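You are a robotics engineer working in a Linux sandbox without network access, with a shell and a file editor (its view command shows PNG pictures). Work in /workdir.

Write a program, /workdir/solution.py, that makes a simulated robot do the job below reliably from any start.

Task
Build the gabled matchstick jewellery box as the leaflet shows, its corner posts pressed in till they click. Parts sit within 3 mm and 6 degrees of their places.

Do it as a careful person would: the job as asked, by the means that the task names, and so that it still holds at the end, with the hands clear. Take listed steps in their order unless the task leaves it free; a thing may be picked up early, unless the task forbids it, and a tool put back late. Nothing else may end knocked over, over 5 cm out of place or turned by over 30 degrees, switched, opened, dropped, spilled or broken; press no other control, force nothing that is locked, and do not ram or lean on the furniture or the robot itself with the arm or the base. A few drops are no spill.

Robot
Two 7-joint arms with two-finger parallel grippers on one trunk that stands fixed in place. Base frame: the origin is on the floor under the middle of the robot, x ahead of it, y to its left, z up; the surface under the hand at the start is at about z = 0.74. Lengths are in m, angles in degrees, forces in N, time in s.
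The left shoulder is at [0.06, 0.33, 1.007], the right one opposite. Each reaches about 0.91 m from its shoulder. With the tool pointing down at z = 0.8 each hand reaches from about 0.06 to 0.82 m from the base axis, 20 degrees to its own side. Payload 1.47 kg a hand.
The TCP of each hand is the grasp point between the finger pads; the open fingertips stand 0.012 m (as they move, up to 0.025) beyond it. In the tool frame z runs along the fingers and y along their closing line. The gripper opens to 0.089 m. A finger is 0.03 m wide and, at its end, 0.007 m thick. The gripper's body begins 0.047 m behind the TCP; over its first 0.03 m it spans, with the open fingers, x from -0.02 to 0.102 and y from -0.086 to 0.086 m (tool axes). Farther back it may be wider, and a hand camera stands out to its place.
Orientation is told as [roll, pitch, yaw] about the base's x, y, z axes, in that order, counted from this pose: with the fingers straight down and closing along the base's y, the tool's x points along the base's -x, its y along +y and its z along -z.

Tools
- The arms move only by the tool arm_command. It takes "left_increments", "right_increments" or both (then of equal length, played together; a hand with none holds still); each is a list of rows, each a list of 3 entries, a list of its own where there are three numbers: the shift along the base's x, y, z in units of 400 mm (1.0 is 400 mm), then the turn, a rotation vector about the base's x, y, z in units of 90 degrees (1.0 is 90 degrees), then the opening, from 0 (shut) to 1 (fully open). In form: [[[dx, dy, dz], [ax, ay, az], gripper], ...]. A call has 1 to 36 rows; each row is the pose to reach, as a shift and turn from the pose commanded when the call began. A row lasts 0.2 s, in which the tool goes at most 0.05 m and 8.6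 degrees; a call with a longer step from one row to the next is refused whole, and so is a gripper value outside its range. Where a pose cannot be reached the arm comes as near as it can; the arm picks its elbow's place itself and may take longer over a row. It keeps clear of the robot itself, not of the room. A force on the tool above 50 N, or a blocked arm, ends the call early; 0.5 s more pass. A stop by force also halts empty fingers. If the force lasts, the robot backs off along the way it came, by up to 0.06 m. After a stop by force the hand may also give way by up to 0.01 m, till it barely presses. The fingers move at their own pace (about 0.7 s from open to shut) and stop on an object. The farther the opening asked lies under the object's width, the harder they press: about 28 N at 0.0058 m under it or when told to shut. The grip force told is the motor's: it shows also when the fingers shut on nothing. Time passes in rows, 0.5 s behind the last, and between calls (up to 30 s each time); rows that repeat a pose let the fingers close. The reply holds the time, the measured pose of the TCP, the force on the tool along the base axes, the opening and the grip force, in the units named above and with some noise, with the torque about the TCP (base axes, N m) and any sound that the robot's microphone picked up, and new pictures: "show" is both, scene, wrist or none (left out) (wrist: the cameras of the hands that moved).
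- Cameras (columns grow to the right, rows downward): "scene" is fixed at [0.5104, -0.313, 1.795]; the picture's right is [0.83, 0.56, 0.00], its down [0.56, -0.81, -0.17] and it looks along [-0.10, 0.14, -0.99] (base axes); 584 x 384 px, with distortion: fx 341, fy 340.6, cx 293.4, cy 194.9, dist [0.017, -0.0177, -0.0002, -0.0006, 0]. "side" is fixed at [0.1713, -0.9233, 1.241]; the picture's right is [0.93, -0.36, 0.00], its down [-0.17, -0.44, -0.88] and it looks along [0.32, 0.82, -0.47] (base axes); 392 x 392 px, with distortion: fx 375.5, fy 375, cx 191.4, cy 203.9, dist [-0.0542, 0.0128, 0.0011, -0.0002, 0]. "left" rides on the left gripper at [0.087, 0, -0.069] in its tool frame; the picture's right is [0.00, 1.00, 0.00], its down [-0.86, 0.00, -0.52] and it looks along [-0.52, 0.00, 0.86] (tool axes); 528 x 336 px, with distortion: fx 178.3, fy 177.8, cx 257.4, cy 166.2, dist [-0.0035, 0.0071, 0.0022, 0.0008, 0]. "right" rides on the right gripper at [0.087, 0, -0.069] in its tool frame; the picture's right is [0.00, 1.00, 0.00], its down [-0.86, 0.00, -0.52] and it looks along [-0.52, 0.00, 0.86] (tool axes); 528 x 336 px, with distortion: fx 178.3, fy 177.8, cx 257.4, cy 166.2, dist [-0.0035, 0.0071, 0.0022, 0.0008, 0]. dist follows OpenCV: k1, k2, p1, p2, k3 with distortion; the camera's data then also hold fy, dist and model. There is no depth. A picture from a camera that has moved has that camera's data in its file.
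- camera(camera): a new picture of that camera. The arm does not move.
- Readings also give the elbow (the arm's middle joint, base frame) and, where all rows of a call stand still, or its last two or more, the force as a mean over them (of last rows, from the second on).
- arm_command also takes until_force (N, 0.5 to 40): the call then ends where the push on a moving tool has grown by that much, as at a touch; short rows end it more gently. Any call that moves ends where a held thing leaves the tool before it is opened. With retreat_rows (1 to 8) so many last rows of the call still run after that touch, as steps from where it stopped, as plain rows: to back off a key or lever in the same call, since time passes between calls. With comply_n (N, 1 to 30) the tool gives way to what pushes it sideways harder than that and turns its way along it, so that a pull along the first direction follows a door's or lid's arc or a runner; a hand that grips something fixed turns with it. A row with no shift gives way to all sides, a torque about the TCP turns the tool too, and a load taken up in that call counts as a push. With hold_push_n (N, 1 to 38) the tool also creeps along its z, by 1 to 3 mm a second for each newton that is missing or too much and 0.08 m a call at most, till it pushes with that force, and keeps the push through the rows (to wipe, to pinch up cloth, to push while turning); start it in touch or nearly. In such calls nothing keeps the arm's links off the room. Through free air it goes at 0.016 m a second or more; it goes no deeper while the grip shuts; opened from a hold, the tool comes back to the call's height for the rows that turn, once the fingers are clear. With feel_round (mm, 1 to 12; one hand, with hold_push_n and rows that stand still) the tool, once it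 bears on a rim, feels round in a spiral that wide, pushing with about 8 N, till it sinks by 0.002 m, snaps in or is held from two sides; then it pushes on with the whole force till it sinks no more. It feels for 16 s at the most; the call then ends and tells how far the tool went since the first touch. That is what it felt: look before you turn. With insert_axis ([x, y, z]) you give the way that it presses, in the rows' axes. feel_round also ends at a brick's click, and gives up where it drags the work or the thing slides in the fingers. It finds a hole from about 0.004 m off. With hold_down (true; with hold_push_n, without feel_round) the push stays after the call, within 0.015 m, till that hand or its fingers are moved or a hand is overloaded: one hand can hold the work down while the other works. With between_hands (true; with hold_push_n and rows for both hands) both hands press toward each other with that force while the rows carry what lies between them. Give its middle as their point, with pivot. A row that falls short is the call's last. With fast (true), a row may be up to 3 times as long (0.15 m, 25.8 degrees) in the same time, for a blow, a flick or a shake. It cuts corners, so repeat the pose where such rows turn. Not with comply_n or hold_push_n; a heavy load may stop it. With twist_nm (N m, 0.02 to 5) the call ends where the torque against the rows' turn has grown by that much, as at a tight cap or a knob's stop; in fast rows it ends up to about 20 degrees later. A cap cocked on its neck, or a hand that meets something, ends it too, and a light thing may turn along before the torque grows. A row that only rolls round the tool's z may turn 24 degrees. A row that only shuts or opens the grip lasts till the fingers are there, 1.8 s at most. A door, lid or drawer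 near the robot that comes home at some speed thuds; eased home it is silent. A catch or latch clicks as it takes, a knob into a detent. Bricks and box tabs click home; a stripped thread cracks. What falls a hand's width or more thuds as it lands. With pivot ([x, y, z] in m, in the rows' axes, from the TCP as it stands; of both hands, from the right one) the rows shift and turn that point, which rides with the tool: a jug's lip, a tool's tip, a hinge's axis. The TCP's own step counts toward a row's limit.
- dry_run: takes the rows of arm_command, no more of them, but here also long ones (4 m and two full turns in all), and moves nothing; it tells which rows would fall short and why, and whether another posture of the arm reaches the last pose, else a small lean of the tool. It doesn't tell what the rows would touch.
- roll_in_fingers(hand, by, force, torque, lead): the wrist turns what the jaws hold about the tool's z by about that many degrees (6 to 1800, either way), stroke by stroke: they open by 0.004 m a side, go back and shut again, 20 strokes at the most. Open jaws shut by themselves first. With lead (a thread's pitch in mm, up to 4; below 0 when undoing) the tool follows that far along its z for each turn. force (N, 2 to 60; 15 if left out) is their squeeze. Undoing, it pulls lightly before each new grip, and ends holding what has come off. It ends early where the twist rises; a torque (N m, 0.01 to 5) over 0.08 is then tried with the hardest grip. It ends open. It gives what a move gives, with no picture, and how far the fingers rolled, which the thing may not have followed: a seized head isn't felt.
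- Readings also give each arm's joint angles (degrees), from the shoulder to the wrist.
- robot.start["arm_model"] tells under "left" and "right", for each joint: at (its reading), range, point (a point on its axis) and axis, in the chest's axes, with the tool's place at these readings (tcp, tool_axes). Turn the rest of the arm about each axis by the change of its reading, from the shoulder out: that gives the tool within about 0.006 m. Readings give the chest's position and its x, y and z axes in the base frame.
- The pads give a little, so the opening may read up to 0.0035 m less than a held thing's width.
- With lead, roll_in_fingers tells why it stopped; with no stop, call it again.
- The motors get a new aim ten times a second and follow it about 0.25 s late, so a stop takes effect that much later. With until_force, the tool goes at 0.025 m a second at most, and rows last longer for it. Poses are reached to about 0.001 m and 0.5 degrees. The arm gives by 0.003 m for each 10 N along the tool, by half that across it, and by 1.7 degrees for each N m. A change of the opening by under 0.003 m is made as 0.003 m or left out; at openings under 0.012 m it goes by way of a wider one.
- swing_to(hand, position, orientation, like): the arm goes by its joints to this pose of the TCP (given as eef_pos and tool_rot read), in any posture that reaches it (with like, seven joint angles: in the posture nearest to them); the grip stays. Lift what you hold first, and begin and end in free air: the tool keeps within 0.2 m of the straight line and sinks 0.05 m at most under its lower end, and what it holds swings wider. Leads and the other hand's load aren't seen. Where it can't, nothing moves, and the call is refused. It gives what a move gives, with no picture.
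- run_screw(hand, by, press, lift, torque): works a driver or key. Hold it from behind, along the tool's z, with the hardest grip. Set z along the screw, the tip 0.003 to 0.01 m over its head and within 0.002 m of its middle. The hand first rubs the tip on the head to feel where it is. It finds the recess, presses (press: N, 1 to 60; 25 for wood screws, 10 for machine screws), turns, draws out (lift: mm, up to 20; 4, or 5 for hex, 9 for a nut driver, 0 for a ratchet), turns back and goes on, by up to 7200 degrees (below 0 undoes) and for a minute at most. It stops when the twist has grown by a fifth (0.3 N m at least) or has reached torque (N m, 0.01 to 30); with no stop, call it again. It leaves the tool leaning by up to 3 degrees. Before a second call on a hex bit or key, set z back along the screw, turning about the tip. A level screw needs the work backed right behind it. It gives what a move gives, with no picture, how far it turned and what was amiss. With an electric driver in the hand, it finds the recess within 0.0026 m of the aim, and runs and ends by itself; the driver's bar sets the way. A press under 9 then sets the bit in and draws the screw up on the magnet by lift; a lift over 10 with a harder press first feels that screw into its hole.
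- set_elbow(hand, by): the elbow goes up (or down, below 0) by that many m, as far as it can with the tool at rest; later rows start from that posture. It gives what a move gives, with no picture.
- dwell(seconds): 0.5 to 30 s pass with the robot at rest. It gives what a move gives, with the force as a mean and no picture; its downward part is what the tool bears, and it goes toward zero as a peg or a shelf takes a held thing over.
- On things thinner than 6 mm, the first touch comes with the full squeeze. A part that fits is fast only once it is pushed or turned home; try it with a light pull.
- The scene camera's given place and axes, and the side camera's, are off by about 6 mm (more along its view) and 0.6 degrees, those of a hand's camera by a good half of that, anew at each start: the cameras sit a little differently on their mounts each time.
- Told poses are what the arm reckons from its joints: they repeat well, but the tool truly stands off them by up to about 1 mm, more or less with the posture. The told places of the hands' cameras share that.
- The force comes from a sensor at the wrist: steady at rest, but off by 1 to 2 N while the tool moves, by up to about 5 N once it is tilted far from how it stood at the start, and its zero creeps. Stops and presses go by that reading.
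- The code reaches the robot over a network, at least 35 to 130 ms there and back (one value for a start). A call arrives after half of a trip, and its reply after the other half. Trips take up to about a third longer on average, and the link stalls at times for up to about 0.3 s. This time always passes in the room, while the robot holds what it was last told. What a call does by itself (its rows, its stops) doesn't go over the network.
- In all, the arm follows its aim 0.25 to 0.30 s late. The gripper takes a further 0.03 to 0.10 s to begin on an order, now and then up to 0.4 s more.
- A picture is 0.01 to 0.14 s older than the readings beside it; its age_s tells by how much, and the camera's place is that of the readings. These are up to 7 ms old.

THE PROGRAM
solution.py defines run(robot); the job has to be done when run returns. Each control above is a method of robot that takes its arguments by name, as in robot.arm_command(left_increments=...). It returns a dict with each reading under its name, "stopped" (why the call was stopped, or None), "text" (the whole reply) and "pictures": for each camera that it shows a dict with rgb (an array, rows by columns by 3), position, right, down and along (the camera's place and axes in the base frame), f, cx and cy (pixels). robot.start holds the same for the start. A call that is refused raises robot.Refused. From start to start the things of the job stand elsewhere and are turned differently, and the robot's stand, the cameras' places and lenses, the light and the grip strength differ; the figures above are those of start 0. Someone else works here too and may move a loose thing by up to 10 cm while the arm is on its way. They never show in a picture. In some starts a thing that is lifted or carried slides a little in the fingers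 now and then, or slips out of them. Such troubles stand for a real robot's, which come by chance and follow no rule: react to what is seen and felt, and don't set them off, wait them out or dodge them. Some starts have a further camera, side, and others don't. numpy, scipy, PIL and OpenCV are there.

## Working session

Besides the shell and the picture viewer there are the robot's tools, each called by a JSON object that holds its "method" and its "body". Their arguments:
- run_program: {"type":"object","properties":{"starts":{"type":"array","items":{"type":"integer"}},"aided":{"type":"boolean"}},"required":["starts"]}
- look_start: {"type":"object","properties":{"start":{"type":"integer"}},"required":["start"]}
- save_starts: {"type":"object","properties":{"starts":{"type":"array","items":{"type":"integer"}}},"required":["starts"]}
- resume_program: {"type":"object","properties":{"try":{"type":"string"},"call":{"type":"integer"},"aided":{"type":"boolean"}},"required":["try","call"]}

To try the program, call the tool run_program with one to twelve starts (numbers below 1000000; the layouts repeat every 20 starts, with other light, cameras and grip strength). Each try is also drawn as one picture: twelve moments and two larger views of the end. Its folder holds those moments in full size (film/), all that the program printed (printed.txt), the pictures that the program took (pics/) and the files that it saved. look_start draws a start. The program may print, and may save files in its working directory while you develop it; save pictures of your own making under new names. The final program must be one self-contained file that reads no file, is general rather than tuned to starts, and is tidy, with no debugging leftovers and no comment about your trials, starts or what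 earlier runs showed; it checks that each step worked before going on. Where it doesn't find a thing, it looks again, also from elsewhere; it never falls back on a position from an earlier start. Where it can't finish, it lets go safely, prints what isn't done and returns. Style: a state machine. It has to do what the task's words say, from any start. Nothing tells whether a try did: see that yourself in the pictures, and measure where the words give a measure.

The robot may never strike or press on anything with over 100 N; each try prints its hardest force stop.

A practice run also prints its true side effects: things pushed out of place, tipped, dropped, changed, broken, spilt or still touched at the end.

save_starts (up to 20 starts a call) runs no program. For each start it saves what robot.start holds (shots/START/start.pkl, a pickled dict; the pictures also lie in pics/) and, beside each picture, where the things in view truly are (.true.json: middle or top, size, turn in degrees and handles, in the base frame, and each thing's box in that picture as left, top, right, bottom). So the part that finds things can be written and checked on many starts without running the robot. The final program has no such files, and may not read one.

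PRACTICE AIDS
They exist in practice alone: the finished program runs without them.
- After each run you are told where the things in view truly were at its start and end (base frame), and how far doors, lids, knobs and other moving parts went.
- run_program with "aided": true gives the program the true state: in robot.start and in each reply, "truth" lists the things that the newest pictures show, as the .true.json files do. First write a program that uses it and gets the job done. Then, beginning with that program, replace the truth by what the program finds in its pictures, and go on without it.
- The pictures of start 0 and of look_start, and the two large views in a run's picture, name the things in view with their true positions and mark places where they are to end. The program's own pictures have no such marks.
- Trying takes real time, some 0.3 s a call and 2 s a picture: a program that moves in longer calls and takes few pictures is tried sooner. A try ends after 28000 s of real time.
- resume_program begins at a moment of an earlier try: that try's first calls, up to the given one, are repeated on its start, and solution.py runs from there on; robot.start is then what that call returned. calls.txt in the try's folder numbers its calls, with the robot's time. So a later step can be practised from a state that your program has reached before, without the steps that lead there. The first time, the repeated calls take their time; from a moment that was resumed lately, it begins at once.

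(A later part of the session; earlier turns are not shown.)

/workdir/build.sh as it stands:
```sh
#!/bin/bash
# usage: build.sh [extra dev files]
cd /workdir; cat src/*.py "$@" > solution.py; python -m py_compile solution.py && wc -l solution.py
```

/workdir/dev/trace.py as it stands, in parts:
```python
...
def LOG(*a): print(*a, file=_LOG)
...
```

```bash
cd /workdir && cat dev/trace.py dev/replay.py dev/core.py dev/upgrade.py
```

```text
# ---- development only ----
import time, pickle, os, sys
np.set_printoptions(precision=2, suppress=True, linewidth=200)
_T0 = time.time(); _N = [0]; _LOG = open('log.txt', 'w', buffering=1); _CALLS = [0]
def LOG(*a): print(*a, file=_LOG)
def _extra(text):
    return [l for l in text.split('\n') if not any(k in l for k in ('_eef_pos', '_tool_rot', '_contact_force', '_moment', '_width', '_grasp_force', '_joint angles', '_elbow', 'chest ', 'clock:', 'joints allow', 'mean force'))]
def _overlay(view, matches, part, scale=3):
    im = cv2.resize(view.rgb.astype(np.uint8)[:, :, ::-1], None, fx=scale, fy=scale, interpolation=cv2.INTER_CUBIC)
    for m in matches:
        if m['view'] is not view: continue
        r, _, P = misfit(m); pl = view.project(P)[0]
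        a = (view.pixels(pl) + 0.5) * scale - 0.5
        for p, w, rr in zip(a, m['weight'], r):
            col = (255, 0, 255) if w < 0.3 else ((255, 255, 0) if m['body'] is not part else (0, 255, 0)) if abs(rr) < 0.9 else (0, 255, 255)
            cv2.circle(im, tuple(np.round(p * 16).astype(int)), 16, col, -1, cv2.LINE_AA, 4)
    c = view.pixels(view.project(part.middle)[0]) * scale
    x0 = int(np.clip(c[0] - 300, 0, im.shape[1] - 600)); y0 = int(np.clip(c[1] - 250, 0, im.shape[0] - 500))
    return im[y0:y0 + 500, x0:x0 + 600]
def _save(tag, views, matches, part):
    _N[0] += 1
    name = '%03d_%s.jpg' % (_N[0], tag); cv2.imwrite(name, np.hstack([_overlay(v, matches, part) for v in views])); return name
_TRUTH = {}
_NAMES = {'cushion': 'ring cushion', 'dish': 'earring dish', 'lid': 'lid board', 'gable': 'gable end', 'post': 'corner post'}
def _true(part):
    ts = [t for t in _TRUTH.get('last', []) if t['name'] == _NAMES.get(part.kind.name, part.kind.name)]
    if not ts: return ''
    t = min(ts, key=lambda t: np.linalg.norm(np.array(t['centre']) * 1000 - part.middle))
    if np.linalg.norm(np.array(t['centre']) * 1000 - part.middle) > 40: return ''
    return 'true-seen %s tilt %s' % ((np.array(t['centre']) * 1000 - part.middle).round(1), t['tilt'])
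def TRACE(tag, *a):
    B = _TRUTH['builder']
    if isinstance(tag, Kind):
        if a[1] > 0.4 and 'VERBOSE' in globals(): LOG('      find', tag.name, 'merit %.2f share %.2f gain %.2f' % a[:3], a[3].middle.round(1), 'up', a[3].pose[2, :3])
    elif tag in ('pick', 'verify'):
        views, part, share, ref, col = a
        ms = [m for m in (match_edges(v, part, B.world.scene + v.hands, 2, 3) for v in views) if m]
        LOG('   ', tag, part.kind.name, 'share %.2f col %.2f' % (share, col), 'off', part.middle - carry(ref, part.kind.middle), turn_of(part.pose[:3, :3] @ ref[:3, :3].T), 'shift', B.job.hand.seen[:3, 3] - B.job.hand.tool[:3, 3], _true(part), _save(tag, views, ms, part))
    elif tag == 'measure':
        views, part, ms, slide = a; job = B.job
        LOG('    measure', 'share %.2f n %d' % support(ms, part), 'slide', slide.step.round(1), 'off', part.middle - carry(job.goal, part.kind.middle), turn_of(part.pose[:3, :3] @ job.goal[:3, :3].T), _true(part), _save(tag, views, ms, part))
    elif tag == 'insert':
        h = a[0]
        LOG('    insert h %.2f' % a[1], 'F', h.force, 'M', (h.wrench - h.zero)[3:], 'lat', ((h.seen @ h.in_hand)[:3, 3] - B.job.goal[:3, 3])[:2])
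    elif tag == 'closed':
        LOG('    closed w %.1f' % a[0].width, 'F', a[0].force, 'before', step_of(a[1]), 'after', step_of(a[2]))
    else:
        LOG('   ', tag, *a)
class _Spy:
    def __init__(self, robot): self._r = robot; self.start = robot.start; self.Refused = robot.Refused
    def __getattr__(self, name):
        f = getattr(self._r, name)
        def call(**k):
            try: r = f(**k)
            except self._r.Refused as e:
                LOG('      REFUSED', name, str(e)[:200]); raise
            _CALLS[0] += 1
            if r.get('truth'): _TRUTH['last'] = r['truth']
            ex = _extra(r['text']) if name != 'camera' else ''
            if ex or r['stopped']: LOG('      #%d' % _CALLS[0], name, (r['stopped'] or '')[:70], str([e for e in ex if e != r['stopped']])[:200])
            return r
        return call
def _shared():
    d = {k: v for k, v in globals().items() if isinstance(v, Shape)}
    d.update({'rack_' + k: v.rack for k, v in list(d.items()) if isinstance(v, Kind) and v.rack})
    d.update({'seat%d_%d' % (i, j): s for i, st in enumerate(LEAFLET) for j, s in enumerate(st)})
    d.update({'class_' + k: v for k, v in globals().items() if isinstance(v, type) and v.__module__ == Builder.__module__})
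    d['robot'] = _TRUTH['robot']
    return d
def _dump(b, name):
    ids = {id(v): k for k, v in _shared().items()}
    class P(pickle.Pickler):
        def persistent_id(self, o): return ids.get(id(o))
    for h in b.world.hands: h.reply = {k: h.reply[k] for k in ('text', 'stopped')}
    os.makedirs('st', exist_ok=True)
    with open('st/%d_%s.pkl' % (_CALLS[0], name), 'wb') as f: P(f).dump(b)
def _load(path):
    d = _shared()
    class U(pickle.Unpickler):
        def persistent_load(self, k): return d[k]
    return U(open(path, 'rb')).load()
def _wrap(name):
    f = getattr(Builder, name)
    def g(self):
        j = self.job
        info = ''
        if name == 'approach':
            ln = lambda t: np.degrees(np.arccos(np.clip(-t[2, 2], -1, 1)))
            info = '%s %s cost %.1f lean %.0f/%.0f w %.0f open %.0f/%.0f at %s to %s' % (j.part.kind.name, j.hand.name, j.plan.cost, ln(j.plan.pick @ j.plan.grip), ln(j.plan.put @ j.plan.grip), j.plan.width, j.plan.pick_opening, j.plan.put_opening, j.part.middle.round(0), j.goal[:3, 3].round(0))
        if name == 'align': info = 'watchers %d' % len(j.watchers)
        if name == 'approach' and len(j.plans) > 1: info += ' RELAY'
        if name == 'approach' and j.seat is None: info += ' STOP'
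        LOG('#%d %.0fs' % (_CALLS[0], time.time() - _T0), name, info)
        _dump(self, name)
        try: return f(self)
        except Hitch as e:
            LOG('    HITCH', e); raise
    g.__name__ = name
    setattr(Builder, name, g)
for _n in 'survey shove check inspect choose approach grasp hand_over abandon carry align enter insert press release verify finish recover give_up'.split():
    if hasattr(Builder, _n): _wrap(_n)
def run(robot):
    _TRUTH['robot'] = _Spy(robot)
    if 'RESUME' in globals():
        b = _load(RESUME); exec(open('/workdir/dev/upgrade.py').read(), globals(), dict(b=b)); n, state = os.path.basename(RESUME)[:-4].split('_', 1)
        _CALLS[0] = int(n); real = getattr(b, state)
        def first():
            del b.survey
            return real
        b.survey = first
    else:
        b = Builder(_TRUTH['robot'])
    _TRUTH['builder'] = b
    if 'SETUP' in globals(): SETUP(b)
    b.run()
    LOG('END #%d %.0fs' % (_CALLS[0], time.time() - _T0), 'left', [s.kind.name for st in b.steps for s in st])
    print('END #%d %.0fs' % (_CALLS[0], time.time() - _T0), 'hitches', b.hitches, 'left', len([s for st in b.steps for s in st]))
# offline access to the states and pictures of a dev run
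exec(open('/workdir/dev/core.py').read())
import os
class FakeRobot:
    class Refused(Exception): pass
def _shared():
    d = {k: v for k, v in globals().items() if isinstance(v, Shape)}
    d.update({'rack_' + k: v.rack for k, v in list(d.items()) if isinstance(v, Kind) and v.rack})
    d.update({'seat%d_%d' % (i, j): s for i, st in enumerate(LEAFLET) for j, s in enumerate(st)})
    d.update({'class_' + k: v for k, v in globals().items() if isinstance(v, type)})
    d['robot'] = FakeRobot()
    return d
def states(run): return sorted((int(f.split('_')[0]), f[:-4].split('_',1)[1]) for f in os.listdir(f'/workdir/runs/{run}/st'))
def state(run, n, name):
    d = _shared()
    class U(pickle.Unpickler):
        def persistent_load(self, k): return d[k]
    b = U(open(f'/workdir/runs/{run}/st/{n}_{name}.pkl', 'rb')).load()
    exec(open('/workdir/dev/upgrade.py').read(), globals(), dict(b=b))
    return b
def shots(run):
    fs=[f for f in sorted(glob.glob(f'/workdir/runs/{run}/pics/*.png'),key=lambda f:int(os.path.basename(f).split('_')[0])) if '/000_' not in f]
    cam=[int(l.split()[0]) for l in open(f'/workdir/runs/{run}/calls.txt') if l.split()[-1]=='camera']
    return dict(zip(cam[-len(fs):],fs))
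def views_at(b, files):
    w=b.world; vs=[]
    for f in files:
        h=[h for h in w.hands if h.name in f][0]
        v=View(loadpic(f),h.mount); h.tool=v.told@inverse(h.camera); vs.append((h,v))
    for h,v in vs:
        v.hands=[Body(gripper(g.width).from_camera if g is h else gripper(g.width),g.tool) for g in w.hands]
    return [h for h,v in vs],[v for h,v in vs]
import glob,json,sys,pickle,time
def TRACE(*a): pass
for _f in sorted(glob.glob('/workdir/src/*.py')):
    exec(compile(open(_f).read(),_f,'exec'))
np.set_printoptions(precision=2,suppress=True,linewidth=170)
def loadpic(path):
    c=json.load(open(path.replace('.png','.json')))
    c['rgb']=cv2.imread(path)[:,:,::-1].copy()
    return c
def overlay(view,matches,scale=3,crop=None,found=True):
    im=cv2.resize(view.rgb.astype(np.uint8)[:,:,::-1],None,fx=scale,fy=scale,interpolation=cv2.INTER_CUBIC)
    for m in matches:
        if m['view'] is not view: continue
        r,_,P=misfit(m);pl=view.project(P)[0]
        a=(view.pixels(pl)+0.5)*scale-0.5;b=(view.pixels(pl-r[:,None]*m['normal'])+0.5)*scale-0.5
        for p,q,w,rr in zip(a,b,m['weight'],r):
            col=(255,0,255) if w<0.3 else (255,255,0) if abs(rr)<0.9 else (0,255,255)
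            cv2.circle(im,tuple(np.round(p*16).astype(int)),16,col,-1,cv2.LINE_AA,4)
            if w>=0.3 and found: cv2.line(im,tuple(np.round(p*16).astype(int)),tuple(np.round(q*16).astype(int)),col,1,cv2.LINE_AA,4)
    if crop: im=im[int(crop[1]*scale):int(crop[3]*scale),int(crop[0]*scale):int(crop[2]*scale)]
    return im
def render(view,bodies,step=1):
    H,W=view.rgb.shape[:2]
    u,v=np.meshgrid(np.arange(0,W,step),np.arange(0,H,step))
    K=np.array([[view.scale[0],0,view.centre[0]],[0,view.scale[1],view.centre[1]],[0,0,1]])
    pl=cv2.undistortPoints(np.c_[u.ravel(),v.ravel()].astype(float)[:,None],K,view.dist).reshape(u.shape+(2,))*view.f
    return draw(view,pl,bodies)[0].astype(np.uint8)[:,:,::-1]
def tile(ims,cols,out='/workdir/v/a.png'):
    H=max(i.shape[0] for i in ims);W=max(i.shape[1] for i in ims)
    ims=[cv2.copyMakeBorder(np.ascontiguousarray(i),0,H-i.shape[0],0,W-i.shape[1],0) for i in ims]
    while len(ims)%cols: ims.append(np.zeros_like(ims[0]))
    cv2.imwrite(out,np.vstack([np.hstack(ims[r:r+cols]) for r in range(0,len(ims),cols)]))
def unproj(view,uv):
    K=np.array([[view.scale[0],0,view.centre[0]],[0,view.scale[1],view.centre[1]],[0,0,1]])
    return cv2.undistortPoints(np.array(uv,float).reshape(-1,1,2),K,view.dist).reshape(-1,2)*view.f
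def onplane(view,uv,axis,val):
    d=view.rays(unproj(view,uv));return view.eye+d*((val-view.eye[axis])/d[:,axis])[:,None]
def tri(obs):
    A=np.zeros((3,3));b=np.zeros(3)
    for v,uv in obs:
        d=unit(v.rays(unproj(v,uv))[0]);M=np.eye(3)-np.outer(d,d);A+=M;b+=M@v.eye
    return np.linalg.solve(A,b)
def ortho(view,frame,xr,yr,res):
    xs=np.arange(xr[0],xr[1],res);ys=np.arange(yr[1],yr[0],-res)
    X,Y=np.meshgrid(xs,ys);P=carry(frame,np.stack([X,Y,0*X],-1))
    im=np.clip(view.colours(view.project(P)[0]),0,255).astype(np.uint8)[:,:,::-1].copy()
    st=5 if res<0.12 else 10 if res<0.3 else 20
    for x in np.arange(np.ceil(xr[0]/st)*st,xr[1],st):
        c=int(round((x-xr[0])/res));cv2.line(im,(c,0),(c,8),(255,255,0));cv2.putText(im,'%d'%x,(c-8,20),0,0.35,(255,255,0),1)
        for y in np.arange(np.ceil(yr[0]/st)*st,yr[1],st): cv2.circle(im,(c,int(round((yr[1]-y)/res))),1,(255,255,0),-1)
    for y in np.arange(np.ceil(yr[0]/st)*st,yr[1],st):
        r=int(round((yr[1]-y)/res));cv2.line(im,(0,r),(8,r),(255,255,0));cv2.putText(im,'%d'%y,(10,r+4),0,0.35,(255,255,0),1)
    return im
# brings pickled states of older runs up to date
for _h in b.world.hands:
    if not hasattr(_h, 'firm'): _h.firm = _h.doubt is not None and bool(_h.doubt[0] < 1)
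for _p in b.world.built + b.world.loose + ([b.job.part] if b.job else []):
    if not hasattr(_p, 'seat'):
        _p.seat = None
        if _p in b.world.built[1:]:
            _ss = [(astray(_p, b.frame_of(_s))[0], _i, _s) for _i, _s in enumerate(sum(LEAFLET, [])) if _s.kind is _p.kind] if False else []
            for _s in sum(LEAFLET, []):
                if _s.kind is _p.kind and astray(_p, b.frame_of(_s))[0] < 6: _p.seat = _s
for _k, _v in dict(hints=[], stuck=None, checked=False).items():
    if not hasattr(b, _k): setattr(b, _k, _v)
```

```bash
cd /workdir && cat src/47_grasp.py src/48_shove.py src/20_parts.py
```

```text
# --------------------------------------------------------------------------
# Choosing a grip that works both where a part lies and where it is to go.
# --------------------------------------------------------------------------

BROAD = 52


class Grips:
    """The ways to take a kind of part: tool poses in its frame, with their widths and costs."""

    def __init__(self, kind):
        entries = []
        for number, (axis, region, aim) in enumerate(kind.pinches):
            closing, one, two = np.roll(np.eye(3), -axis, 0)
            width = np.ptp(region.corners[:, axis])
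            depths = np.arange(-3, 12, 0.75) if width > BROAD else np.arange(-6, 25, 1.5)
            shifts = np.array(list(itertools.product(range(-12, 13, 3), depths)))
            face = aim + np.mgrid[-45:45, -45:45].reshape(2, -1).T @ np.array([one, two])
            face = face[region.holds(face)] - aim
            ample = min(len(face), 350 if width > BROAD else 600)
            off_centre = np.linalg.norm((np.array(aim) - kind.pinches[0][2])[:2])
            for angle, flip in itertools.product(range(0, 360, 10), (1, -1)):
                along = turn(closing * angle) @ one
                axes = np.column_stack([np.cross(flip * closing, along), flip * closing, along])
                across, depth = (face @ axes)[:, ::2].T[:, None] - shifts.T[:, :, None]
                pad = (np.abs(across) < 14.5) & (depth < -0.5) & (depth > -33)
                area = pad.sum(1)
                drift = np.linalg.norm(pad @ face / np.maximum(area, 1)[:, None], axis=1)
                cost = 4 * np.log(ample / np.clip(area, 1, ample)) + drift / 6
                cost += np.abs(shifts[:, 0]) / 20 + off_centre / 20 + 4 * (width > BROAD)
                for k in np.flatnonzero(area > 0.16 * ample):
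                    tool = pose(aim + axes @ (shifts[k, 0], 0, shifts[k, 1] - gripper(width).tip), axes)
                    entries.append((cost[k], tool, width, number * 1000 + (angle + 1) * flip))
        entries.sort(key=lambda entry: entry[0])
        columns = [np.array(column) for column in zip(*entries)]
        free = by_width(columns[2], lambda rows, width: ~kind.holds(
            carry_all(columns[1][rows], gripper(width + 3.5).tips), 1.0).any(1))
        self.costs, self.tools, self.widths, self.groups = [column[free] for column in columns]


grips_of = functools.cache(Grips)


def by_width(widths, test):
    """Runs a test on the rows of each width in turn."""
    passed = np.zeros(len(widths), bool)
    for width in np.unique(widths):
        passed[widths == width] = test(widths == width, width)
    return passed


def upward(kind, frame):
    """The way out for a part at this pose: square to the side that it rests on."""
    ways = np.vstack([(frame @ kind.likes)[:, :3, :3] @ rest[2] for rest in kind.rests])
    best = ways[ways[:, 2].argmax()]
    return best if 0.75 < best[2] < 0.998 else EZ


class Berth:
    """A part at a pose among the other things: which grips leave room for the gripper there, and reach it."""

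    PLAYS = (16, 11, 7)

    def __init__(self, kind, frame, relief, lift, way=EZ):
        self.kind, self.grips, self.frames = kind, grips_of(kind), frame @ kind.likes
        self.around, self.lift, self.way = relief, lift, way
        level = pose(rotation=turn(unit(np.cross(way, EZ)) * np.degrees(np.arccos(way[2]))))
        self.level = placed(*frame[:2, 3], 2 * BOARD_HEIGHT) @ level @ pose(-frame[:3, 3])
        self.alone = Relief([Body(kind, self.level @ frame)])
        self.leans = np.degrees(np.arccos(np.clip(-self.frames[:, 2, :3] @ self.grips.tools[:, :3, 2].T, -1, 1)))
        self.usable = (self.leans < 95) & (np.abs(way @ self.frames[:, :3, :3] @ self.grips.tools[:, :3, 1].T) < 0.32)
        like, grip = np.nonzero(self.usable)
        tools = self.frames[like] @ self.grips.tools[grip]
        self.usable[like, grip] = by_width(self.grips.widths[grip], lambda rows, width: (
            (relief.under(tools[rows], gripper(width + 1).tips, 1) > (0 if width > BROAD else 1.2))
            & self.clear(tools[rows], gripper(width + 8).tips, 2, 1.2)))

    def clear(self, tools, points, margin, headroom):
        """At which tool poses these points of the gripper stay clear, there and on the way there."""
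        least = self.alone.under(self.level @ tools, points, margin)
        for back in (0, 12, 30) if self.way[2] < 1 else (0,):
            least = np.minimum(least, self.around.under(pose(self.way * back) @ tools, points, margin))
        return least > headroom

    def play(self, tools, widths):
        """How much wider than the part the fingers can be opened at each pose; 0 where they do not fit."""
        plays = np.zeros(len(tools))
        for play in self.PLAYS:
            todo = np.flatnonzero(plays == 0)
            plays[todo] = play * by_width(widths[todo], lambda rows, width: (
                self.clear(tools[todo[rows]], gripper(width + play).fingers, 2, 1)
                & self.clear(tools[todo[rows]], gripper(width + play).bulk, 6, 3)))
        return plays

    def rate(self, hands, chosen, max_lean):
        """For each hand and grip, the cheapest way there: cost, pose of the part, joints and opening."""
        like, grip = np.nonzero(self.usable[:, chosen] & (self.leans[:, chosen] < max_lean))
        grip = chosen[grip]
        tools = self.frames[like] @ self.grips.tools[grip]
        plays = self.play(tools, self.grips.widths[grip])
        costs = (self.leans[like, grip] / 35) ** 2 + (self.PLAYS[0] - plays) / 10
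        ways = {}
        for hand in hands:
            wrists = np.linalg.norm(tools[:, :3, 3] - 250 * tools[:, :3, 2] - hand.chain.shoulder, axis=1)
            rows = np.flatnonzero((plays > 0) & (wrists < 760))
            if not len(rows):
                continue
            joints, good = hand.chain.solve(tools[rows])
            lifted, rises = hand.chain.solve(raised(tools[rows], self.lift), joints, 8)
            room = np.minimum(hand.chain.room(joints), hand.chain.room(lifted))
            good &= rises & (room > 3) & (self.around.under_arm(hand.chain, joints) > 0)
            totals = costs[rows] + (np.maximum(30 - room, 0) / 14) ** 2
            for k in sorted(np.flatnonzero(good), key=lambda k: -totals[k]):
                row = rows[k]
                ways[hand, grip[row]] = (totals[k], self.frames[like[row]], joints[k],
                                         self.grips.widths[grip[row]] + plays[row])
        return ways


class Plan:
    """A hand and a grip, with the part's pose, the joints and the opening at both ends."""

    def __init__(self, hand, grips, index, here, there):
        self.hand, self.grip, self.width = hand, grips.tools[index], grips.widths[index]
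        self.key = (hand.name, grips.groups[index])
        self.cost = grips.costs[index] + here[0] + there[0] + np.abs(here[2] - there[2]).max() / 300
        self.pick, self.pick_joints, self.pick_opening = here[1:]
        self.put, self.put_joints, self.put_opening = there[1:]


def shortlist(berths, max_lean, tries):
    """Of the grips that may suit all these berths, a few from each direction."""
    groups = berths[0].grips.groups
    chosen = np.flatnonzero(np.all([(b.usable & (b.leans < max_lean)).any(0) for b in berths], 0))
    ranks = np.zeros(len(chosen), int)
    for group in np.unique(groups[chosen]):
        rows = groups[chosen] == group
        ranks[rows] = np.arange(rows.sum())
    return chosen[np.isin(ranks, np.arange(tries) * np.arange(2, tries + 2))]


def direct(hands, source, target, banned):
    """The cheapest plan by which one hand takes a part from one berth to another, in a list, or None."""
    for max_lean, tries, enough in ((22, 3, 5), (52, 4, 8), (95, 12, np.inf)):
        here = source.rate(hands, shortlist((source, target), max_lean, tries), max_lean)
        there = target.rate({hand for hand, _ in here}, np.array(sorted({grip for _, grip in here}), int), max_lean)
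        plans = [Plan(hand, source.grips, grip, here[hand, grip], there[hand, grip])
                 for hand, grip in there if (hand, grip) in here]
        best = min((plan for plan in plans if plan.key not in banned), key=lambda plan: plan.cost, default=None)
        if best and best.cost < enough:
            return [best]
    return None


RELAY_PLAY, RELAY_BACK = 18, 140


def stays_clear(tools, width, shape, margin):
    """At which poses an open gripper can come in along its fingers without touching the shape."""
    points = np.vstack([gripper(width + RELAY_PLAY).fingers[::3], gripper(width + RELAY_PLAY).bulk[::2]])
    sweep = np.vstack([points - back * EZ for back in (0, 12, 30, 60)])
    return ~shape.holds(carry_all(tools, sweep), margin).any(1)


def meeting(hands, tools, relief):
    """A pose of a part in the air where both hands reach their grips on it, and their joints; or None."""
    rotations = Rotation.random(1500, random_state=0).as_matrix()
    ease = sum(rotations @ tool[:3, 2] @ unit(np.array([0.35, -0.65 * hand.side, -0.65]))
               for hand, tool in zip(hands, tools))
    middle = np.mean([tool[:3, 3] for tool in tools], 0)
    frames = np.array([pose((x, 0, z) - rotation @ middle, rotation) for z in (900, 980, 1050)
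                       for rotation in rotations[np.argsort(-ease)[:40]] for x in (400, 480)])
    good, near, far = np.ones(len(frames), bool), [], []
    for hand, tool in zip(hands, tools):
        joints, reached = hand.chain.solve(frames @ tool)
        drawn, leaves = hand.chain.solve(frames @ tool @ placed(z=-RELAY_BACK), joints, 12)
        good &= reached & leaves & (np.minimum(hand.chain.room(joints), hand.chain.room(drawn)) > 6)
        good &= (relief.under(frames @ tool, gripper(60).bulk, 12) > 50) & (relief.under_arm(hand.chain, joints) > 0)
        near.append(joints)
        far.append(drawn)
    for k in np.flatnonzero(good):
        close, away = [[hand.chain.balls(q[k], 60) for hand, q in zip(hands, postures)] for postures in (near, far)]
        arms = [hand.chain.balls(joints[k]) for hand, joints in zip(hands, near)]
        if all(apart(arms[a], close[b]) > 0 and apart(away[a], close[b]) > 10 for a, b in ((0, 1), (1, 0))):
            return frames[k], near[0][k], near[1][k]
    return None


def relay(hands, source, target, banned):
    """Two plans: one hand picks the part up and holds it out, the other takes it on; or None."""
    kind, grips = source.kind, source.grips
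    here, there = [berth.rate(hands, shortlist([berth], 52, 6), 52) for berth in (source, target)]
    pairs = []
    for giver, first in sorted(here, key=lambda key: here[key][0] + grips.costs[key[1]])[:60]:
        seconds = np.array([grip for hand, grip in there if hand is not giver], int)
        if (giver.name, grips.groups[first]) in banned or not len(seconds):
            continue
        taker = hands[giver is hands[0]]
        grip, width = grips.tools[first], grips.widths[first]
        for like in kind.likes[::1 + len(kind.likes) // 5] if stays_clear(grip[None], width, kind, 0)[0] else ():
            tools = like @ grips.tools[seconds]
            free = by_width(grips.widths[seconds], lambda rows, other: (
                stays_clear(inverse(grip) @ tools[rows], other, gripper(width + RELAY_PLAY / 2), 6)
                & stays_clear(tools[rows], other, kind, 0)))
            pairs += [(here[giver, first][0] + there[taker, second][0] + grips.costs[[first, second]].sum(),
                       giver, taker, first, second, like) for second in seconds[free]]
    for _, giver, taker, first, second, like in sorted(pairs, key=lambda pair: pair[0])[:90:3]:
        met = meeting((giver, taker), (grips.tools[first], like @ grips.tools[second]), source.around)
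        if met:
            held_out = (0, met[0], met[1], grips.widths[first] + RELAY_PLAY)
            taken = (0, met[0] @ like, met[2], grips.widths[second] + RELAY_PLAY)
            return [Plan(giver, grips, first, here[giver, first], held_out),
                    Plan(taker, grips, second, taken, there[taker, second])]
    return None


def free_places(kind, relief):
    """Poses in which a part could be put down on the mat, the usual way up first."""
    radius = np.linalg.norm(kind.high - kind.low) / 2
    room = relief.room(np.abs(relief.heights - BOARD_HEIGHT) < 0.5)
    cells = np.argwhere(room[::10, ::10] > 0.55 * radius) * 10
    if not len(cells):
        return
    merit = 8 * np.minimum(room[tuple(cells.T)] - radius, 40) - np.linalg.norm(cells + Relief.ORIGIN - (450, 0), axis=1)
    spot = cells[merit.argmax()] + Relief.ORIGIN
    for rest, yaw in itertools.product(kind.rests[kind.rack is not None:], (0, 90, 180, 270, 45, 135, 225, 315)):
        rotation = turn(EZ * yaw) @ rest
        frame = pose(np.r_[spot - rotation[:2] @ kind.middle, BOARD_HEIGHT - (kind.corners @ rotation[2]).min()], rotation)
        if relief.under(frame[None], kind.skin, 6)[0] > -0.5:
            yield frame


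# --------------------------------------------------------------------------
# Pushing a part that cannot be gripped where it lies.
# --------------------------------------------------------------------------

PUSHERS = [turn(lean) @ pointing(yaw) for lean in (EY * 0, EY * -20, EX * 20, EX * -20, EY * 20, EY * -40)
           for yaw in (90, 270, 0, 180)]


def freer_places(hands, part, relief, board):
    """Level shifts along which the part runs free and stays on the table; those that end best come first."""
    def outside(points):
        return np.maximum(np.abs(carry(inverse(board.pose), points)[:, :2]) - (180, 570), 0).max()

    def sunk(points):
        return np.mean(relief.headroom(points, 0) < -2.5)

    core = carry(part.pose, part.kind.core)
    flats = [relief.room(np.abs(relief.heights - level) < 0.5) for level in (TABLE_HEIGHT, BOARD_HEIGHT)]
    open_air = relief.room(relief.heights < BOARD_HEIGHT + 35)
    options = []
    for heading in range(0, 360, 15):
        for shift in np.outer(range(15, 230, 15), turn(EZ * heading) @ EX):
            points = core + shift
            if sunk(points) > sunk(core) + 0.02 or outside(points) > outside(core) + 3:
                break
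            cells = relief.cells(points)
            reach = min(np.linalg.norm((part.middle + shift - hand.chain.shoulder)[:2]) for hand in hands)
            merit = 2 * max(np.mean(np.minimum(flat[cells] / 15, 1)) for flat in flats)
            merit += min(open_air[cells].min() / 80, 1) - max(reach - 580, 0) / 80 - np.linalg.norm(shift) / 400
            options.append((merit, shift))
    return [shift for _, shift in sorted(options, key=lambda option: -option[0])]


def shoves(hands, part, relief, board):
    """Ways to push the part to a freer place with shut fingers: hand, tool poses at both ends, joints, shift."""
    shut, skin, with_part = gripper(0), carry(part.pose, part.kind.skin), Relief([part], relief)
    for shift in freer_places(hands, part, relief, board)[:60]:
        way = unit(shift)
        heading = np.column_stack([way, np.cross(EZ, way), EZ])
        ahead, aside, _ = ((skin - part.middle) @ heading).T
        rear = ahead[np.abs(aside) < 10].min(initial=0)
        flank = skin[(np.abs(aside) < 10) & (ahead < rear + 8), 2].max(initial=0)
        for pusher, back in itertools.product(PUSHERS, (13, 23)):
            axes = heading @ pusher
            tips = shut.tips @ axes.T
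            start = part.middle + way * (rear - back) - axes[:, 2] * shut.tip
            path = np.array([pose(start + way * s, axes) for s in np.linspace(0, back - 8 + way @ shift, 25)])
            path[:, 2, 3] += max(1.5 - relief.under(path, shut.fingers, 2).min(), 4 - relief.under(path, shut.bulk, 6).min())
            if (path[0, 2, 3] + tips[:, 2].min() > flank - 2.5
                    or with_part.under(path[:1], np.vstack([shut.fingers, shut.bulk]), 1)[0] < 0.5):
                continue
            for hand in sorted(hands, key=lambda h: np.linalg.norm(start - h.chain.shoulder)):
                first, reached = hand.chain.solve(path[0])
                joints, good = hand.chain.solve(np.r_[path[::6], [raised(path[0], 60), raised(path[-1], 60)]], first)
                if (reached[0] and good.all() and hand.chain.room(joints).min() > 5
                        and relief.under_arm(hand.chain, joints).min() > 0):
                    yield hand, path[0], path[-1], first[0], shift


# --------------------------------------------------------------------------
# The kit. Each part is drawn as it sits in the box, with y along the box.
# --------------------------------------------------------------------------

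class Kind(Shape):
    """A sort of part.

    likes:   rotation vectors that, about its middle, leave it the same
    rests:   rotation vectors that lay it as it can lie, the usual way first
    pinches: where the fingers can take it: closing axis, the solid they press on, a point to aim at
    stroke:  how far it goes straight down into its seat
    """

    def __init__(self, name, solids, likes=(), rests=(), pinches=(), stroke=0.0, rack=None):
        super().__init__(solids, spacing=3.0)
        self.name, self.pinches, self.stroke, self.rack = name, pinches, stroke, rack
        self.likes = np.array([pose(self.middle - turn(v) @ self.middle, turn(v)) for v in [(0, 0, 0), *likes]])
        self.rests = [turn(v) for v in [(0, 0, 0), *rests]]


class Part(Body):
    def __init__(self, kind, frame):
        super().__init__(kind, frame)
        self.kind = kind
        self.vague = False
        self.seat = None

    @property
    def flat(self):
        """Whether it lies level, the usual way up."""
        return (self.pose @ self.kind.likes)[:, 2, 2].max() > 0.998


def rack(length, slot, width, height):
    return Shape(repeated([box(length + 5, (slot, width), (0, height), BEECH),
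                           box((length + 0.7, length + 5), slot, (0, height), BEECH)], 180))


def base_kind():
    body = (-16, 0)
    ends = [box(58.7, (85.2, 96.1), body, WOOD), box(37.3, (74.8, 85.2), body, WOOD),
            box(25.5, (64.6, 74.8), body, WOOD), box(25.5, (22.4, 29.3), body, WOOD),
            box(60.3, (96.1, 97.7), (-3.5, -0.4), RED), box(60.3, (96.1, 97.7), (-16, -3.5), WOOD),
            box(58.7, (74.8, 85.2), (-16, -9.5), DARK), box(36.4, (98.3, 110.3), (-16, -7), BEECH)]
    sides = [box((25.5, 58.7), 74.8, body, WOOD), *mirrored([box((47.7, 58.7), (74.8, 85.2), body, WOOD)], 1),
             box((58.7, 60.3), 96.1, (-3.5, -0.4), RED), box((58.7, 60.3), 96.1, (-16, -3.5), WOOD),
             box((60.7, 72.6), 58.8, (-16, -7), BEECH)]
    return Kind("base", repeated(ends + sides, 180) + [box(25.5, 64.6, (-16, -10), WOOD)], likes=[EZ * 180])


def post_kind():
    corner = (3.25, 8.9)
    solids = repeated([box(corner, corner, (0, 71.3), WOOD), box(corner, corner, (71.3, 74.2), RED)], 90, 180, 270)
    solids += [box(5, 5, (0, 73.4), WALNUT), box(5, 5, (73.4, 74.4), BEECH), box(4.85, 4.85, (-7.8, 0), WALNUT),
               Solid(*[[(s, s, z), (-s, s, z), (-s, -s, z), (s, -s, z)] for s, z in ((4.85, -7.8), (3.7, -9))], WALNUT)]
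    return Kind("post", solids, likes=[EZ * 90, EZ * 180, EZ * 270], rests=[EX * 90],
                pinches=[(0, box(9, 9, (0, 72), WOOD), (0, 0, 52))], stroke=9,
                rack=Shape([box(14.3, 26, (-10, 0), BEECH)]))


def wall_kind(name, length, foot):
    solids = [box(length, 2.5, zs, paint) for zs, paint in (((0, 2.5), foot), ((2.5, 71.5), WOOD), ((71.5, 74.6), RED))]
    face, whole = box(length, 2.5, (3, 72), WOOD), box(length, 2.5, (0, 74.6), WOOD)
    pinches = [(1, face, (x * length, 0, 58)) for x in (0, 0.3, 0.6)]
    pinches += [(2, whole, (x, 0, 37)) for x in (0, 35)] if foot == RED else [(0, whole, (0, 0, z)) for z in (37, 20)]
    return Kind(name, solids, likes=[EZ * 180] + [EX * 180, EY * 180] * (foot == RED), rests=[EX * 90],
                pinches=pinches, stroke=75, rack=rack(length, 3.2, 9.3, 11.7))


def dish_kind():
    solids = [box(22.7, 14.7, (0, 1), WOOD), box(22.7, 14.7, (1, 8.2), BLUE)]
    for zs, paint in (((0, 20.6), WOOD), ((20.6, 23.5), BLUE)):
        solids += repeated([box((22.7, 24.9), 16.9, zs, paint), box(22.7, (14.7, 16.9), zs, paint)], 180)
    body = box(25, 17, (0, 23), WOOD)
    return Kind("dish", solids, likes=[EZ * 180], rests=[EX * 90, EY * 90, EX * 180],
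                pinches=[(0, body, (0, 0, 16)), (1, body, (0, 0, 16))], stroke=10)


def cushion_kind():
    body = box(25, 22, (0, 19.8), WALNUT)
    return Kind("cushion", [body, box(22.5, 19.5, (19.8, 22.4), VELVET)], likes=[EZ * 180],
                rests=[EX * 90, EY * 90, EX * 180], pinches=[(0, body, (0, 0, 16)), (1, body, (0, 0, 16))], stroke=10)


def lid_kind():
    handle = box(7, 27.5, (5, 32.7), BEECH)
    halves = [box((64, 65.7), 98.3, (0, 10), WOOD), box((65.7, 67.9), 98.3, (0, 8), WOOD),
              box((65.7, 67.9), 98.3, (8, 10.9), RED),
              box(30, (64.8, 68.7), (5, 12.5), BEECH), box(30, (79.1, 83), (5, 12.5), BEECH)]
    return Kind("lid", [box(64, 98.3, (0, 5), WOOD), box(39.2, 70.2, (-4, 0), WOOD), handle] + repeated(halves, 180),
                likes=[EZ * 180], rests=[EY * 155], stroke=4,
                pinches=[(0, handle, (0, 0, 20)), (2, box((62, 68), 60, (0, 10.5), WOOD), (64, 0, 5.2))])


def gable_kind():
    fan = (1.9, 4.6)
    backing = [(-56.2, 0), (56.2, 0), (56.2, 2.8), (0, 42.3), (-56.2, 2.8)]
    solids = [prism([(-63.4, 0), (63.4, 0), (63.4, 6.5), (0, 50.8), (-63.4, 6.5)], 1, fan, WOOD),
              prism(backing, 1, (-4.6, 1.9), WOOD),
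              *mirrored([prism([(63.4, 6.5), (63.4, 9), (0, 53.3), (0, 50.8)], 1, fan, RED)], 0)]
    pinches = [(1, prism(backing, 1, (-4.7, 4.7), WOOD), (x, 0, 28 - abs(x) / 3)) for x in (0, 30, -30)]
    return Kind("gable", solids, rests=[EX * 90, EX * -90], stroke=7.5, rack=rack(63.4, 5.2, 11.3, 8.9),
                pinches=pinches + [(2, box(8, 4.7, (0, 53), WOOD), (0, 0, 26.5))])


def roof_kind():
    dormer = prism([(18.6, 4.9), (6.7, 21.5), (-19.5, 4.9)], 1, (-11.9, 11.9), WOOD)
    solids = [box(32.8, 74.3, (0, 4.9), WOOD), dormer, box((4.2, 7.7), 11.9, (20, 22.2), RED),
              *mirrored([box((32.8, 36.1), 74.3, (0, 4.9), RED)], 0)]
    pinches = [(1, dormer, (3, 0, 12))] + [(0, box(36, 74, (0, 4.9), WOOD), (0, y, 2.5)) for y in (0, 45, -45)]
    return Kind("roof panel", solids, rests=[EX * 166, EX * -166], pinches=pinches, stroke=9)


def ridge_kind():
    def wing(inner, outer, lip, paint):
        outline = [(inner, 0), (outer, -lip), (outer, 3.4), (inner, 3.4)]
        return prism([(x, 9.55 - 0.7 * x + rise) for x, rise in outline], 1, (-73.6, 73.6), paint)

    fin = box(3.5, 73.6, (8.8, 24.7), WOOD)
    halves = [wing(1.5, 9.8, 0, WOOD), wing(9.8, 11.8, 1, RED), cone((2.5, 2.5), (24.7, 34.7), BEECH, (0, 58))]
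    pinches = [(0, fin, (0, y, 19)) for y in (0, 30)] + [(2, box(11, 40, (1.3, 24.7), WOOD), (0, 25, 13))]
    return Kind("ridge", [fin] + repeated(halves, 180), likes=[EZ * 180], rests=[EY * 107], pinches=pinches, stroke=6)


def finial_kind():
    outline = [(7.9, 0), (7.9, 10.6), (5.7, 14.3), (6.1, 16.9), (1, 23)]
    solids = [cone(*zip(*pair), RED) for pair in zip(outline, outline[1:])]
    return Kind("finial", solids, likes=[EZ * yaw for yaw in range(15, 360, 15)], rests=[EX * 90],
                pinches=[(1, box(2, 7.8, (1, 10.6), RED), (0, 0, 7)), (2, box(2, 2, (0, 23), RED), (0, 0, 11.5))],
                stroke=10)


BASE, POST, DISH, CUSHION, LID = base_kind(), post_kind(), dish_kind(), cushion_kind(), lid_kind()
LONG_WALL, END_WALL = wall_kind("long wall", 74.4, RED), wall_kind("end wall", 36.9, WOOD)
GABLE, ROOF, RIDGE, FINIAL = gable_kind(), roof_kind(), ridge_kind(), finial_kind()


class Seat:
    """The place of a part on the part that carries it."""

    def __init__(self, kind, carrier, place):
        self.kind, self.carrier, self.place = kind, carrier, place

    @property
    def step(self):
        return next(number for number, seats in enumerate(LEAFLET) if self in seats)


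def pair(kind, carrier, place):
    return [Seat(kind, carrier, placed(yaw=yaw) @ place) for yaw in (0, 180)]


LEAFLET = (pair(POST, BASE, placed(42.5, 80)) + pair(POST, BASE, placed(42.5, -80)),
           pair(DISH, BASE, placed(0, 47, -10)) + [Seat(CUSHION, BASE, placed(0, 0, -10))],
           pair(LONG_WALL, BASE, placed(42.5, 0, 0, 90)),
           pair(END_WALL, BASE, placed(0, 80)),
           [Seat(LID, BASE, placed(z=75))],
           pair(GABLE, LID, placed(0, 73.9, 5)),
           pair(ROOF, LID, pose((30.5, 0, 26.3), turn(EY * 35))),
           [Seat(RIDGE, LID, placed(z=44.9))],
           pair(FINIAL, RIDGE, placed(0, 58, 24.7)))

TABLE_HEIGHT, BOARD_HEIGHT = 740.0, 751.0
PLAIN_BOARD = Shape([box(160, 410, (-1, 0), GREEN), box(160, 410, (-11, -1), WOOD)], spacing=8.0)
BOARD = Shape(PLAIN_BOARD.solids, [[(x, -400, 0), (x, 400, 0)] for x in range(-150, 151, 20)]
              + [[(-150, y, 0), (150, y, 0)] for y in range(-400, 401, 20)], spacing=8.0)
TABLE_TOP = Shape([box((-200, 600), 620, (-40, -11), TABLE)])
LEAFLET_SPACE = Shape([prism([(190, 0), (190, 20), (330, 260), (480, 260), (480, 0)], 1, (-400, 400), NOTHING)])
UNSEEN_SPACE = Shape([box(220, 480, (0, 100), NOTHING)])
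```

```bash
cd /workdir && cat src/35_finding.py; free -m; nproc
```

```text
# --------------------------------------------------------------------------
# Finding parts: several pictures vote on what fills each small cube of space.
# --------------------------------------------------------------------------

WOODEN, REDDISH, BLUISH, BARE = range(4)
TINT = np.full(len(LIT), WOODEN)
TINT[[RED, VELVET]], TINT[BLUE], TINT[[NOTHING, TABLE, GREEN]] = REDDISH, BLUISH, BARE
FLAT, FREE = np.array([3, 3, 0.1, 0.05, 0.05, 6]), np.array([3, 3, 3, 6, 6, 6])


def tints(rgb):
    """How much each pixel looks like wood, red, blue, or the bare mat or table."""
    def ramp(value, low, high):
        return np.clip((value - low) / (high - low), 0, 1)

    r, g, b = np.moveaxis(rgb, -1, 0)
    warm = ramp((r - b) / (r + b + 10), 0.1, 0.18) * ramp(r - g, -6, 4)
    red = warm * ramp((r - 2 * g + b) / (r + 20), 0.08, 0.35)
    blue = ramp((b - np.maximum(r, g)) / (b + 15), 0.1, 0.3)
    return np.stack([warm - red, red, blue, (1 - np.maximum(warm, blue)) * ramp(g, 12, 24)], -1)


class Stance:
    """A way for a kind of part to lie, with points that tell it: on its marks, its wood, inside it and around it."""

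    def __init__(self, kind, rest, racked):
        def some(points, count):
            return points[random.permutation(len(points))[:count]] @ rest

        self.kind, self.rest, self.racked = kind, rest, racked
        self.period = max(360 / np.sum(kind.likes[:, :3, :3] @ rest[2] @ rest[2] > 0.99), 180 * self.racked)
        solids = kind.solids + (kind.rack.solids if self.racked else [])
        corners = np.vstack([s.corners for s in solids]) @ rest.T
        low, high = corners.min(0), corners.max(0)
        self.foot, self.radius = low[2], np.linalg.norm(high[:2] - low[:2]) / 2
        xs, ys = [np.arange(low[k], high[k], 0.7) for k in (0, 1)]
        tops = np.array([s.tops(pose(rotation=rest), xs, ys) for s in solids])
        surface = np.dstack([*np.meshgrid(xs, ys, indexing="ij"), tops.max(0) - 0.7])
        tint = np.where(np.isfinite(surface[..., 2]), TINT[[s.paint for s in solids]][tops.argmax(0)], BARE)
        mark = BLUISH if (tint == BLUISH).any() else REDDISH
        random = np.random.default_rng(0)
        cloud = random.uniform(np.r_[low[:2] - 9, low[2] + 2], np.r_[high[:2] + 9, high[2] + 2], (8000, 3))
        outside = np.min([(cloud @ rest @ s.normals.T - s.offsets).max(1) for s in solids], 0)
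        hull = ConvexHull(kind.corners).equations
        around = (outside > 4) & (outside < 9) & ((cloud @ rest @ hull[:, :3].T + hull[:, 3]).max(1) > 3)
        self.probes = [(mark, some(surface[tint == mark], 50)), (WOODEN, some(surface[tint == WOODEN], 40)),
                       (BARE, some(cloud[outside < 0], 60)), (BARE, some(cloud[around], 70))]

    def score(self, mean):
        """How well the part is borne out, from 0 to 1, given the mean of a tint over some of its points."""
        mark, wood, inside, around = [mean(tint, points) if len(points) else 0.6 for tint, points in self.probes]
        return (0.3 + 0.7 * np.sqrt(mark)) * (0.4 + 0.6 * wood) * (1 - inside) ** 2 * (0.2 + 0.8 * around)


@functools.cache
def stances(kind, effort):
    """The ways to look for a part: as it is laid out, also on its other sides, or leaning on something."""
    usual = [Stance(kind, kind.rests[0], kind.rack is not None)]
    if effort == 0:
        return usual + [Stance(kind, rest, False) for rest in kind.rests[1:] if kind is FINIAL]
    if effort == 1:
        return usual + [Stance(kind, rest, False) for rest in kind.rests[kind.rack is None:]]
    seen, leaning = [rest[2] for rest in kind.rests], []
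    for rest, tilt in itertools.product(kind.rests, np.vstack([np.outer((30, -30, 60, -60), axis) for axis in (EX, EY)])):
        rotation = turn(tilt) @ rest
        if (kind.likes[:, :3, :3] @ rotation[2] @ np.transpose(seen)).max() < 0.95:
            seen.append(rotation[2])
            leaning.append(Stance(kind, rotation, False))
    return leaning


class Volume:
    """A block of cubes; each has its mean tints over the views, and how bare it looks in the barest."""

    CELL = 2.0

    def __init__(self, views, low, high):
        self.low = np.array(low, float)
        self.size = np.ceil((high - self.low) / self.CELL).astype(int)
        sums = np.zeros((self.size[2], self.size[1], self.size[0], 4), np.float32)
        bare = np.zeros(sums.shape[:-1], np.float32)
        for view in views:
            places = np.stack(np.meshgrid(*[np.arange(n) for n in view.rgb.shape[1::-1]]), -1) - view.centre
            hands = cv2.dilate((draw(view, places[::4, ::4], view.hands)[2] >= 0).astype(np.uint8), np.ones((3, 3)))
            clear = view.inside(places) & (np.kron(hands, np.ones((4, 4)))[:len(places), :places.shape[1]] == 0)
            tint = tints(view.colours(places))
            weight = clear * np.maximum(-unit(view.rays(places))[..., 2] - 0.4, 0)
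            votes = (np.dstack([tint[..., :BARE], np.ones_like(weight)]) * weight[..., None]).astype(np.float32)
            barest = cv2.erode((tint[..., BARE] * (weight > 0)).astype(np.float32), np.ones((3, 3)))
            lens = np.array([[view.f, 0, view.centre[0]], [0, view.f, view.centre[1]], [0, 0, 1]]) @ view.pose[:3, :3].T
            for k in range(self.size[2]):
                layer = lens @ np.column_stack([EX * self.CELL, EY * self.CELL,
                                                self.low + EZ * k * self.CELL - view.eye])
                warp = dict(M=layer, dsize=tuple(self.size[:2]), flags=cv2.INTER_LINEAR | cv2.WARP_INVERSE_MAP)
                sums[k] += cv2.warpPerspective(votes, **warp)
                np.maximum(bare[k], cv2.warpPerspective(barest, **warp), out=bare[k])
        bare[sums[..., BARE] == 0] = 1
        sums /= np.maximum(sums[..., BARE:], 0.4)
        sums[..., BARE] = bare
        self.cubes = np.ascontiguousarray(np.moveaxis(sums, -1, 0))

    def at(self, tint, points):
        index = np.clip(((points - self.low) / self.CELL + 0.5).astype(np.int32), 0, self.size - 1)
        return self.cubes[tint][index[..., 2], index[..., 1], index[..., 0]]

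    def claim(self, body):
        """Takes a known body out of the vote."""
        first = np.clip((body.corners.min(0) - 6 - self.low) // self.CELL, 0, self.size).astype(int)
        last = np.clip((body.corners.max(0) + 8 - self.low) // self.CELL, 0, self.size).astype(int)
        index = np.mgrid[first[0]:last[0], first[1]:last[1], first[2]:last[2]].reshape(3, -1).T
        x, y, z = index[body.shape.holds(carry(inverse(body.pose), self.low + index * self.CELL), 2.5)].T
        self.cubes[:BARE, z, y, x] = 0
        self.cubes[BARE, z, y, x] = np.maximum(self.cubes[BARE, z, y, x], 0.7)

    def guesses(self, stance, levels, count):
        """The best poses of a part that lies flat on one of these levels, by trying every place and turn."""
        @functools.cache
        def layer(tint, k):
            sheet = self.cubes[tint, np.clip(k, 0, self.size[2] - 1)]
            sheet = sheet if tint == BARE else cv2.dilate(sheet, np.ones((3, 3)))
            return np.pad(sheet[::2, ::2], rim, constant_values=tint == BARE)

        def mean(tint, points):
            offsets = np.round(((points - middle) @ rotation.T + EZ * (height - self.low[2])) / self.CELL / (2, 2, 1))
            total = np.zeros((rows, columns), np.float32)
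            for x, y, z in offsets.astype(int) + (rim, rim, 0):
                total += layer(tint, z)[y:y + rows, x:x + columns]
            return total / len(points)

        middle = stance.kind.middle
        rim = int(stance.radius / self.CELL / 2) + 8
        columns, rows = (self.size[:2] + 1) // 2
        peaks = []
        for level, yaw in itertools.product(levels, np.arange(0, stance.period, min(250 / stance.radius, 20))):
            rotation, height = turn(EZ * yaw) @ stance.rest, level - stance.foot + stance.rest[2] @ middle
            scores = stance.score(mean)
            for y, x in np.argwhere((scores == cv2.dilate(scores, np.ones((5, 5)))) & (scores > 0.08)):
                centre = np.r_[self.low[:2] + np.array([x, y]) * 2 * self.CELL, height]
                peaks.append((scores[y, x], Part(stance.kind, pose(centre - rotation @ middle, rotation))))
        chosen = []
        for _, part in sorted(peaks, key=lambda peak: -peak[0])[:600]:
            if len(chosen) < count and not any(same(part, other, 12, 25) for other in chosen):
                chosen.append(part)
        return chosen

    def improve(self, stance, frame, freedom):
        """Climbs from a guess by random steps; returns the score and the pose."""
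        random = np.random.default_rng(0)
        middle = stance.kind.middle
        scale = (freedom > 1) * np.repeat([1, 60 / stance.radius], 3)
        for size in np.repeat([3.0, 2.0, 1.2, 0.7], 3):
            steps = random.normal(size=(100, 6)) * size * scale * (random.random((100, 6)) < 0.6)
            steps[0] = 0
            poses = np.tile(np.eye(4), (len(steps), 1, 1))
            poses[:, :3, :3] = Rotation.from_rotvec(steps[:, 3:], degrees=True).as_matrix() @ frame[:3, :3]
            poses[:, :3, 3] = carry(frame, middle) + steps[:, :3] - poses[:, :3, :3] @ middle
            sunk = np.maximum(TABLE_HEIGHT - carry_all(poses, stance.kind.corners)[..., 2].min(1), 0)
            scores = stance.score(lambda tint, points: self.at(tint, carry_all(poses, points)).mean(1)) - 0.03 * sunk
            frame = poses[scores.argmax()]
        return scores.max(), frame


def astray(part, frame):
    """Distance and angle between a part and a pose, whichever of its like sides it shows."""
    cosine = (np.einsum("kab,ab->k", (part.pose @ part.kind.likes)[:, :3, :3], frame[:3, :3]).max() - 1) / 2
    return np.linalg.norm(part.middle - carry(frame, part.kind.middle)), np.degrees(np.arccos(min(cosine, 1)))


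def same(part, other, distance, angle):
    return all(np.array(astray(part, other.pose)) < (distance, angle))


def overlap(part, other):
    """Whether a good share of the part would lie inside the other body."""
    return other.shape.holds(carry(inverse(other.pose) @ part.pose, part.shape.core)).mean() > 0.15


def confirm(views, bodies, scene, spread, reaches):
    """Fits some bodies, as one, to their edges in the views; returns the share of the first one's edges found."""
    middle = bodies[0].middle
    nearest = sorted(views, key=lambda view: np.linalg.norm(view.eye - middle))[:5]
    others = [body for body in scene if body not in bodies]
    matches = fit(nearest, bodies, others + bodies, [Unknown(bodies, spread, pose(middle))], reaches)
    share, count = support(matches, bodies[0])
    return share * min(count / 20, 1)


def gain(views, part, scene):
    """Where the part would change the colours in the views, how much better it explains them; from -1 to 1."""
    points = carry(part.pose, part.shape.core)
    scene = [body for body in scene if body is not part]
    total, weight = 0.0, 10.0
    for view in views:
        places, depth = view.project(points)
        places = places[(depth > 0) & view.inside(places)]
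        if len(places):
            _, _, owner, paint = draw(view, places, [part] + scene + view.hands)
            seen, rows = tints(view.colours(places[None])[0]), np.flatnonzero(owner == 0)
            with_it, without = TINT[paint[rows]], TINT[draw(view, places, scene)[3][rows]]
            total += np.sum(seen[rows, with_it] - seen[rows, without])
            weight += np.sum(np.where(with_it == without, 0.1, 1))
    return total / weight


def bearing(part, relief):
    """From 0 to 1, how well the part lies on the things beneath it: neither in them nor in the air."""
    sunk = np.mean(relief.headroom(carry(part.pose, part.shape.core), 0) < -2.5)
    borne = relief.headroom(carry(part.pose, part.shape.skin), 2).min() < 4
    return max(1 - 2.5 * sunk, 0) * (1 if borne else 0.6)


def proposals(kind, count, volume, levels, effort, hints):
    """Poses in which a part may lie, each with whether it stands in its rack and how it is free to move."""
    for hint in [hint for hint in hints if hint.kind is kind]:
        yield hint.pose, False, FREE / 2
        yield volume.improve(Stance(kind, hint.pose[:3, :3], False), hint.pose, FREE)[1], False, FREE
    for stance in stances(kind, effort):
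        guesses = volume.guesses(stance, [BOARD_HEIGHT] if stance.racked else levels, 2 * count + 3)
        freedoms = [FLAT] if stance.racked else [FREE] if effort > 1 else [FLAT, FREE]
        for guess, freedom in itertools.product(guesses, freedoms):
            score, frame = volume.improve(stance, guess.pose, freedom)
            if score > 0.1:
                yield frame, stance.racked, freedom


def find(kind, count, proposed, views, scene, relief):
    """Up to `count` parts of a kind that are not yet in the scene, each followed by its rack if it has one."""
    tried = []
    for frame, racked, freedom in proposed:
        bodies = [Part(kind, frame)] + [Body(kind.rack, frame) for _ in range(racked)]
        if not any(same(bodies[0], other[0], 2, 5) for _, other in tried):
            share = confirm(views, bodies, scene, freedom, (4, 3, 2, 1.5))
            better = gain(views, bodies[0], scene)
            merit = (share - 0.06 * (freedom is not FLAT)) * (0.3 + better) * (racked or bearing(bodies[0], relief))
            if share > 0.5 and better > 0.15 and merit > 0.22:
                tried.append((merit, bodies))
            TRACE(kind, merit, share, better, bodies[0])
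    found = []
    for _, bodies in sorted(tried, key=lambda entry: -entry[0]):
        if len(found) < count and not any(overlap(bodies[0], other) for other in scene + sum(found, [])):
            found.append(bodies)
    return found
               total        used        free      shared  buff/cache   available
Mem:            3984         326        3669          13         215        3658
Swap:              0           0           0
2
```

```bash
cd /workdir && cat > dev/cwd.py <<'EOF'
def SETUP(b):
    LOG('cwd', os.getcwd())
EOF
./build.sh dev/trace.py dev/cwd.py
```

```text
2464 solution.py
```

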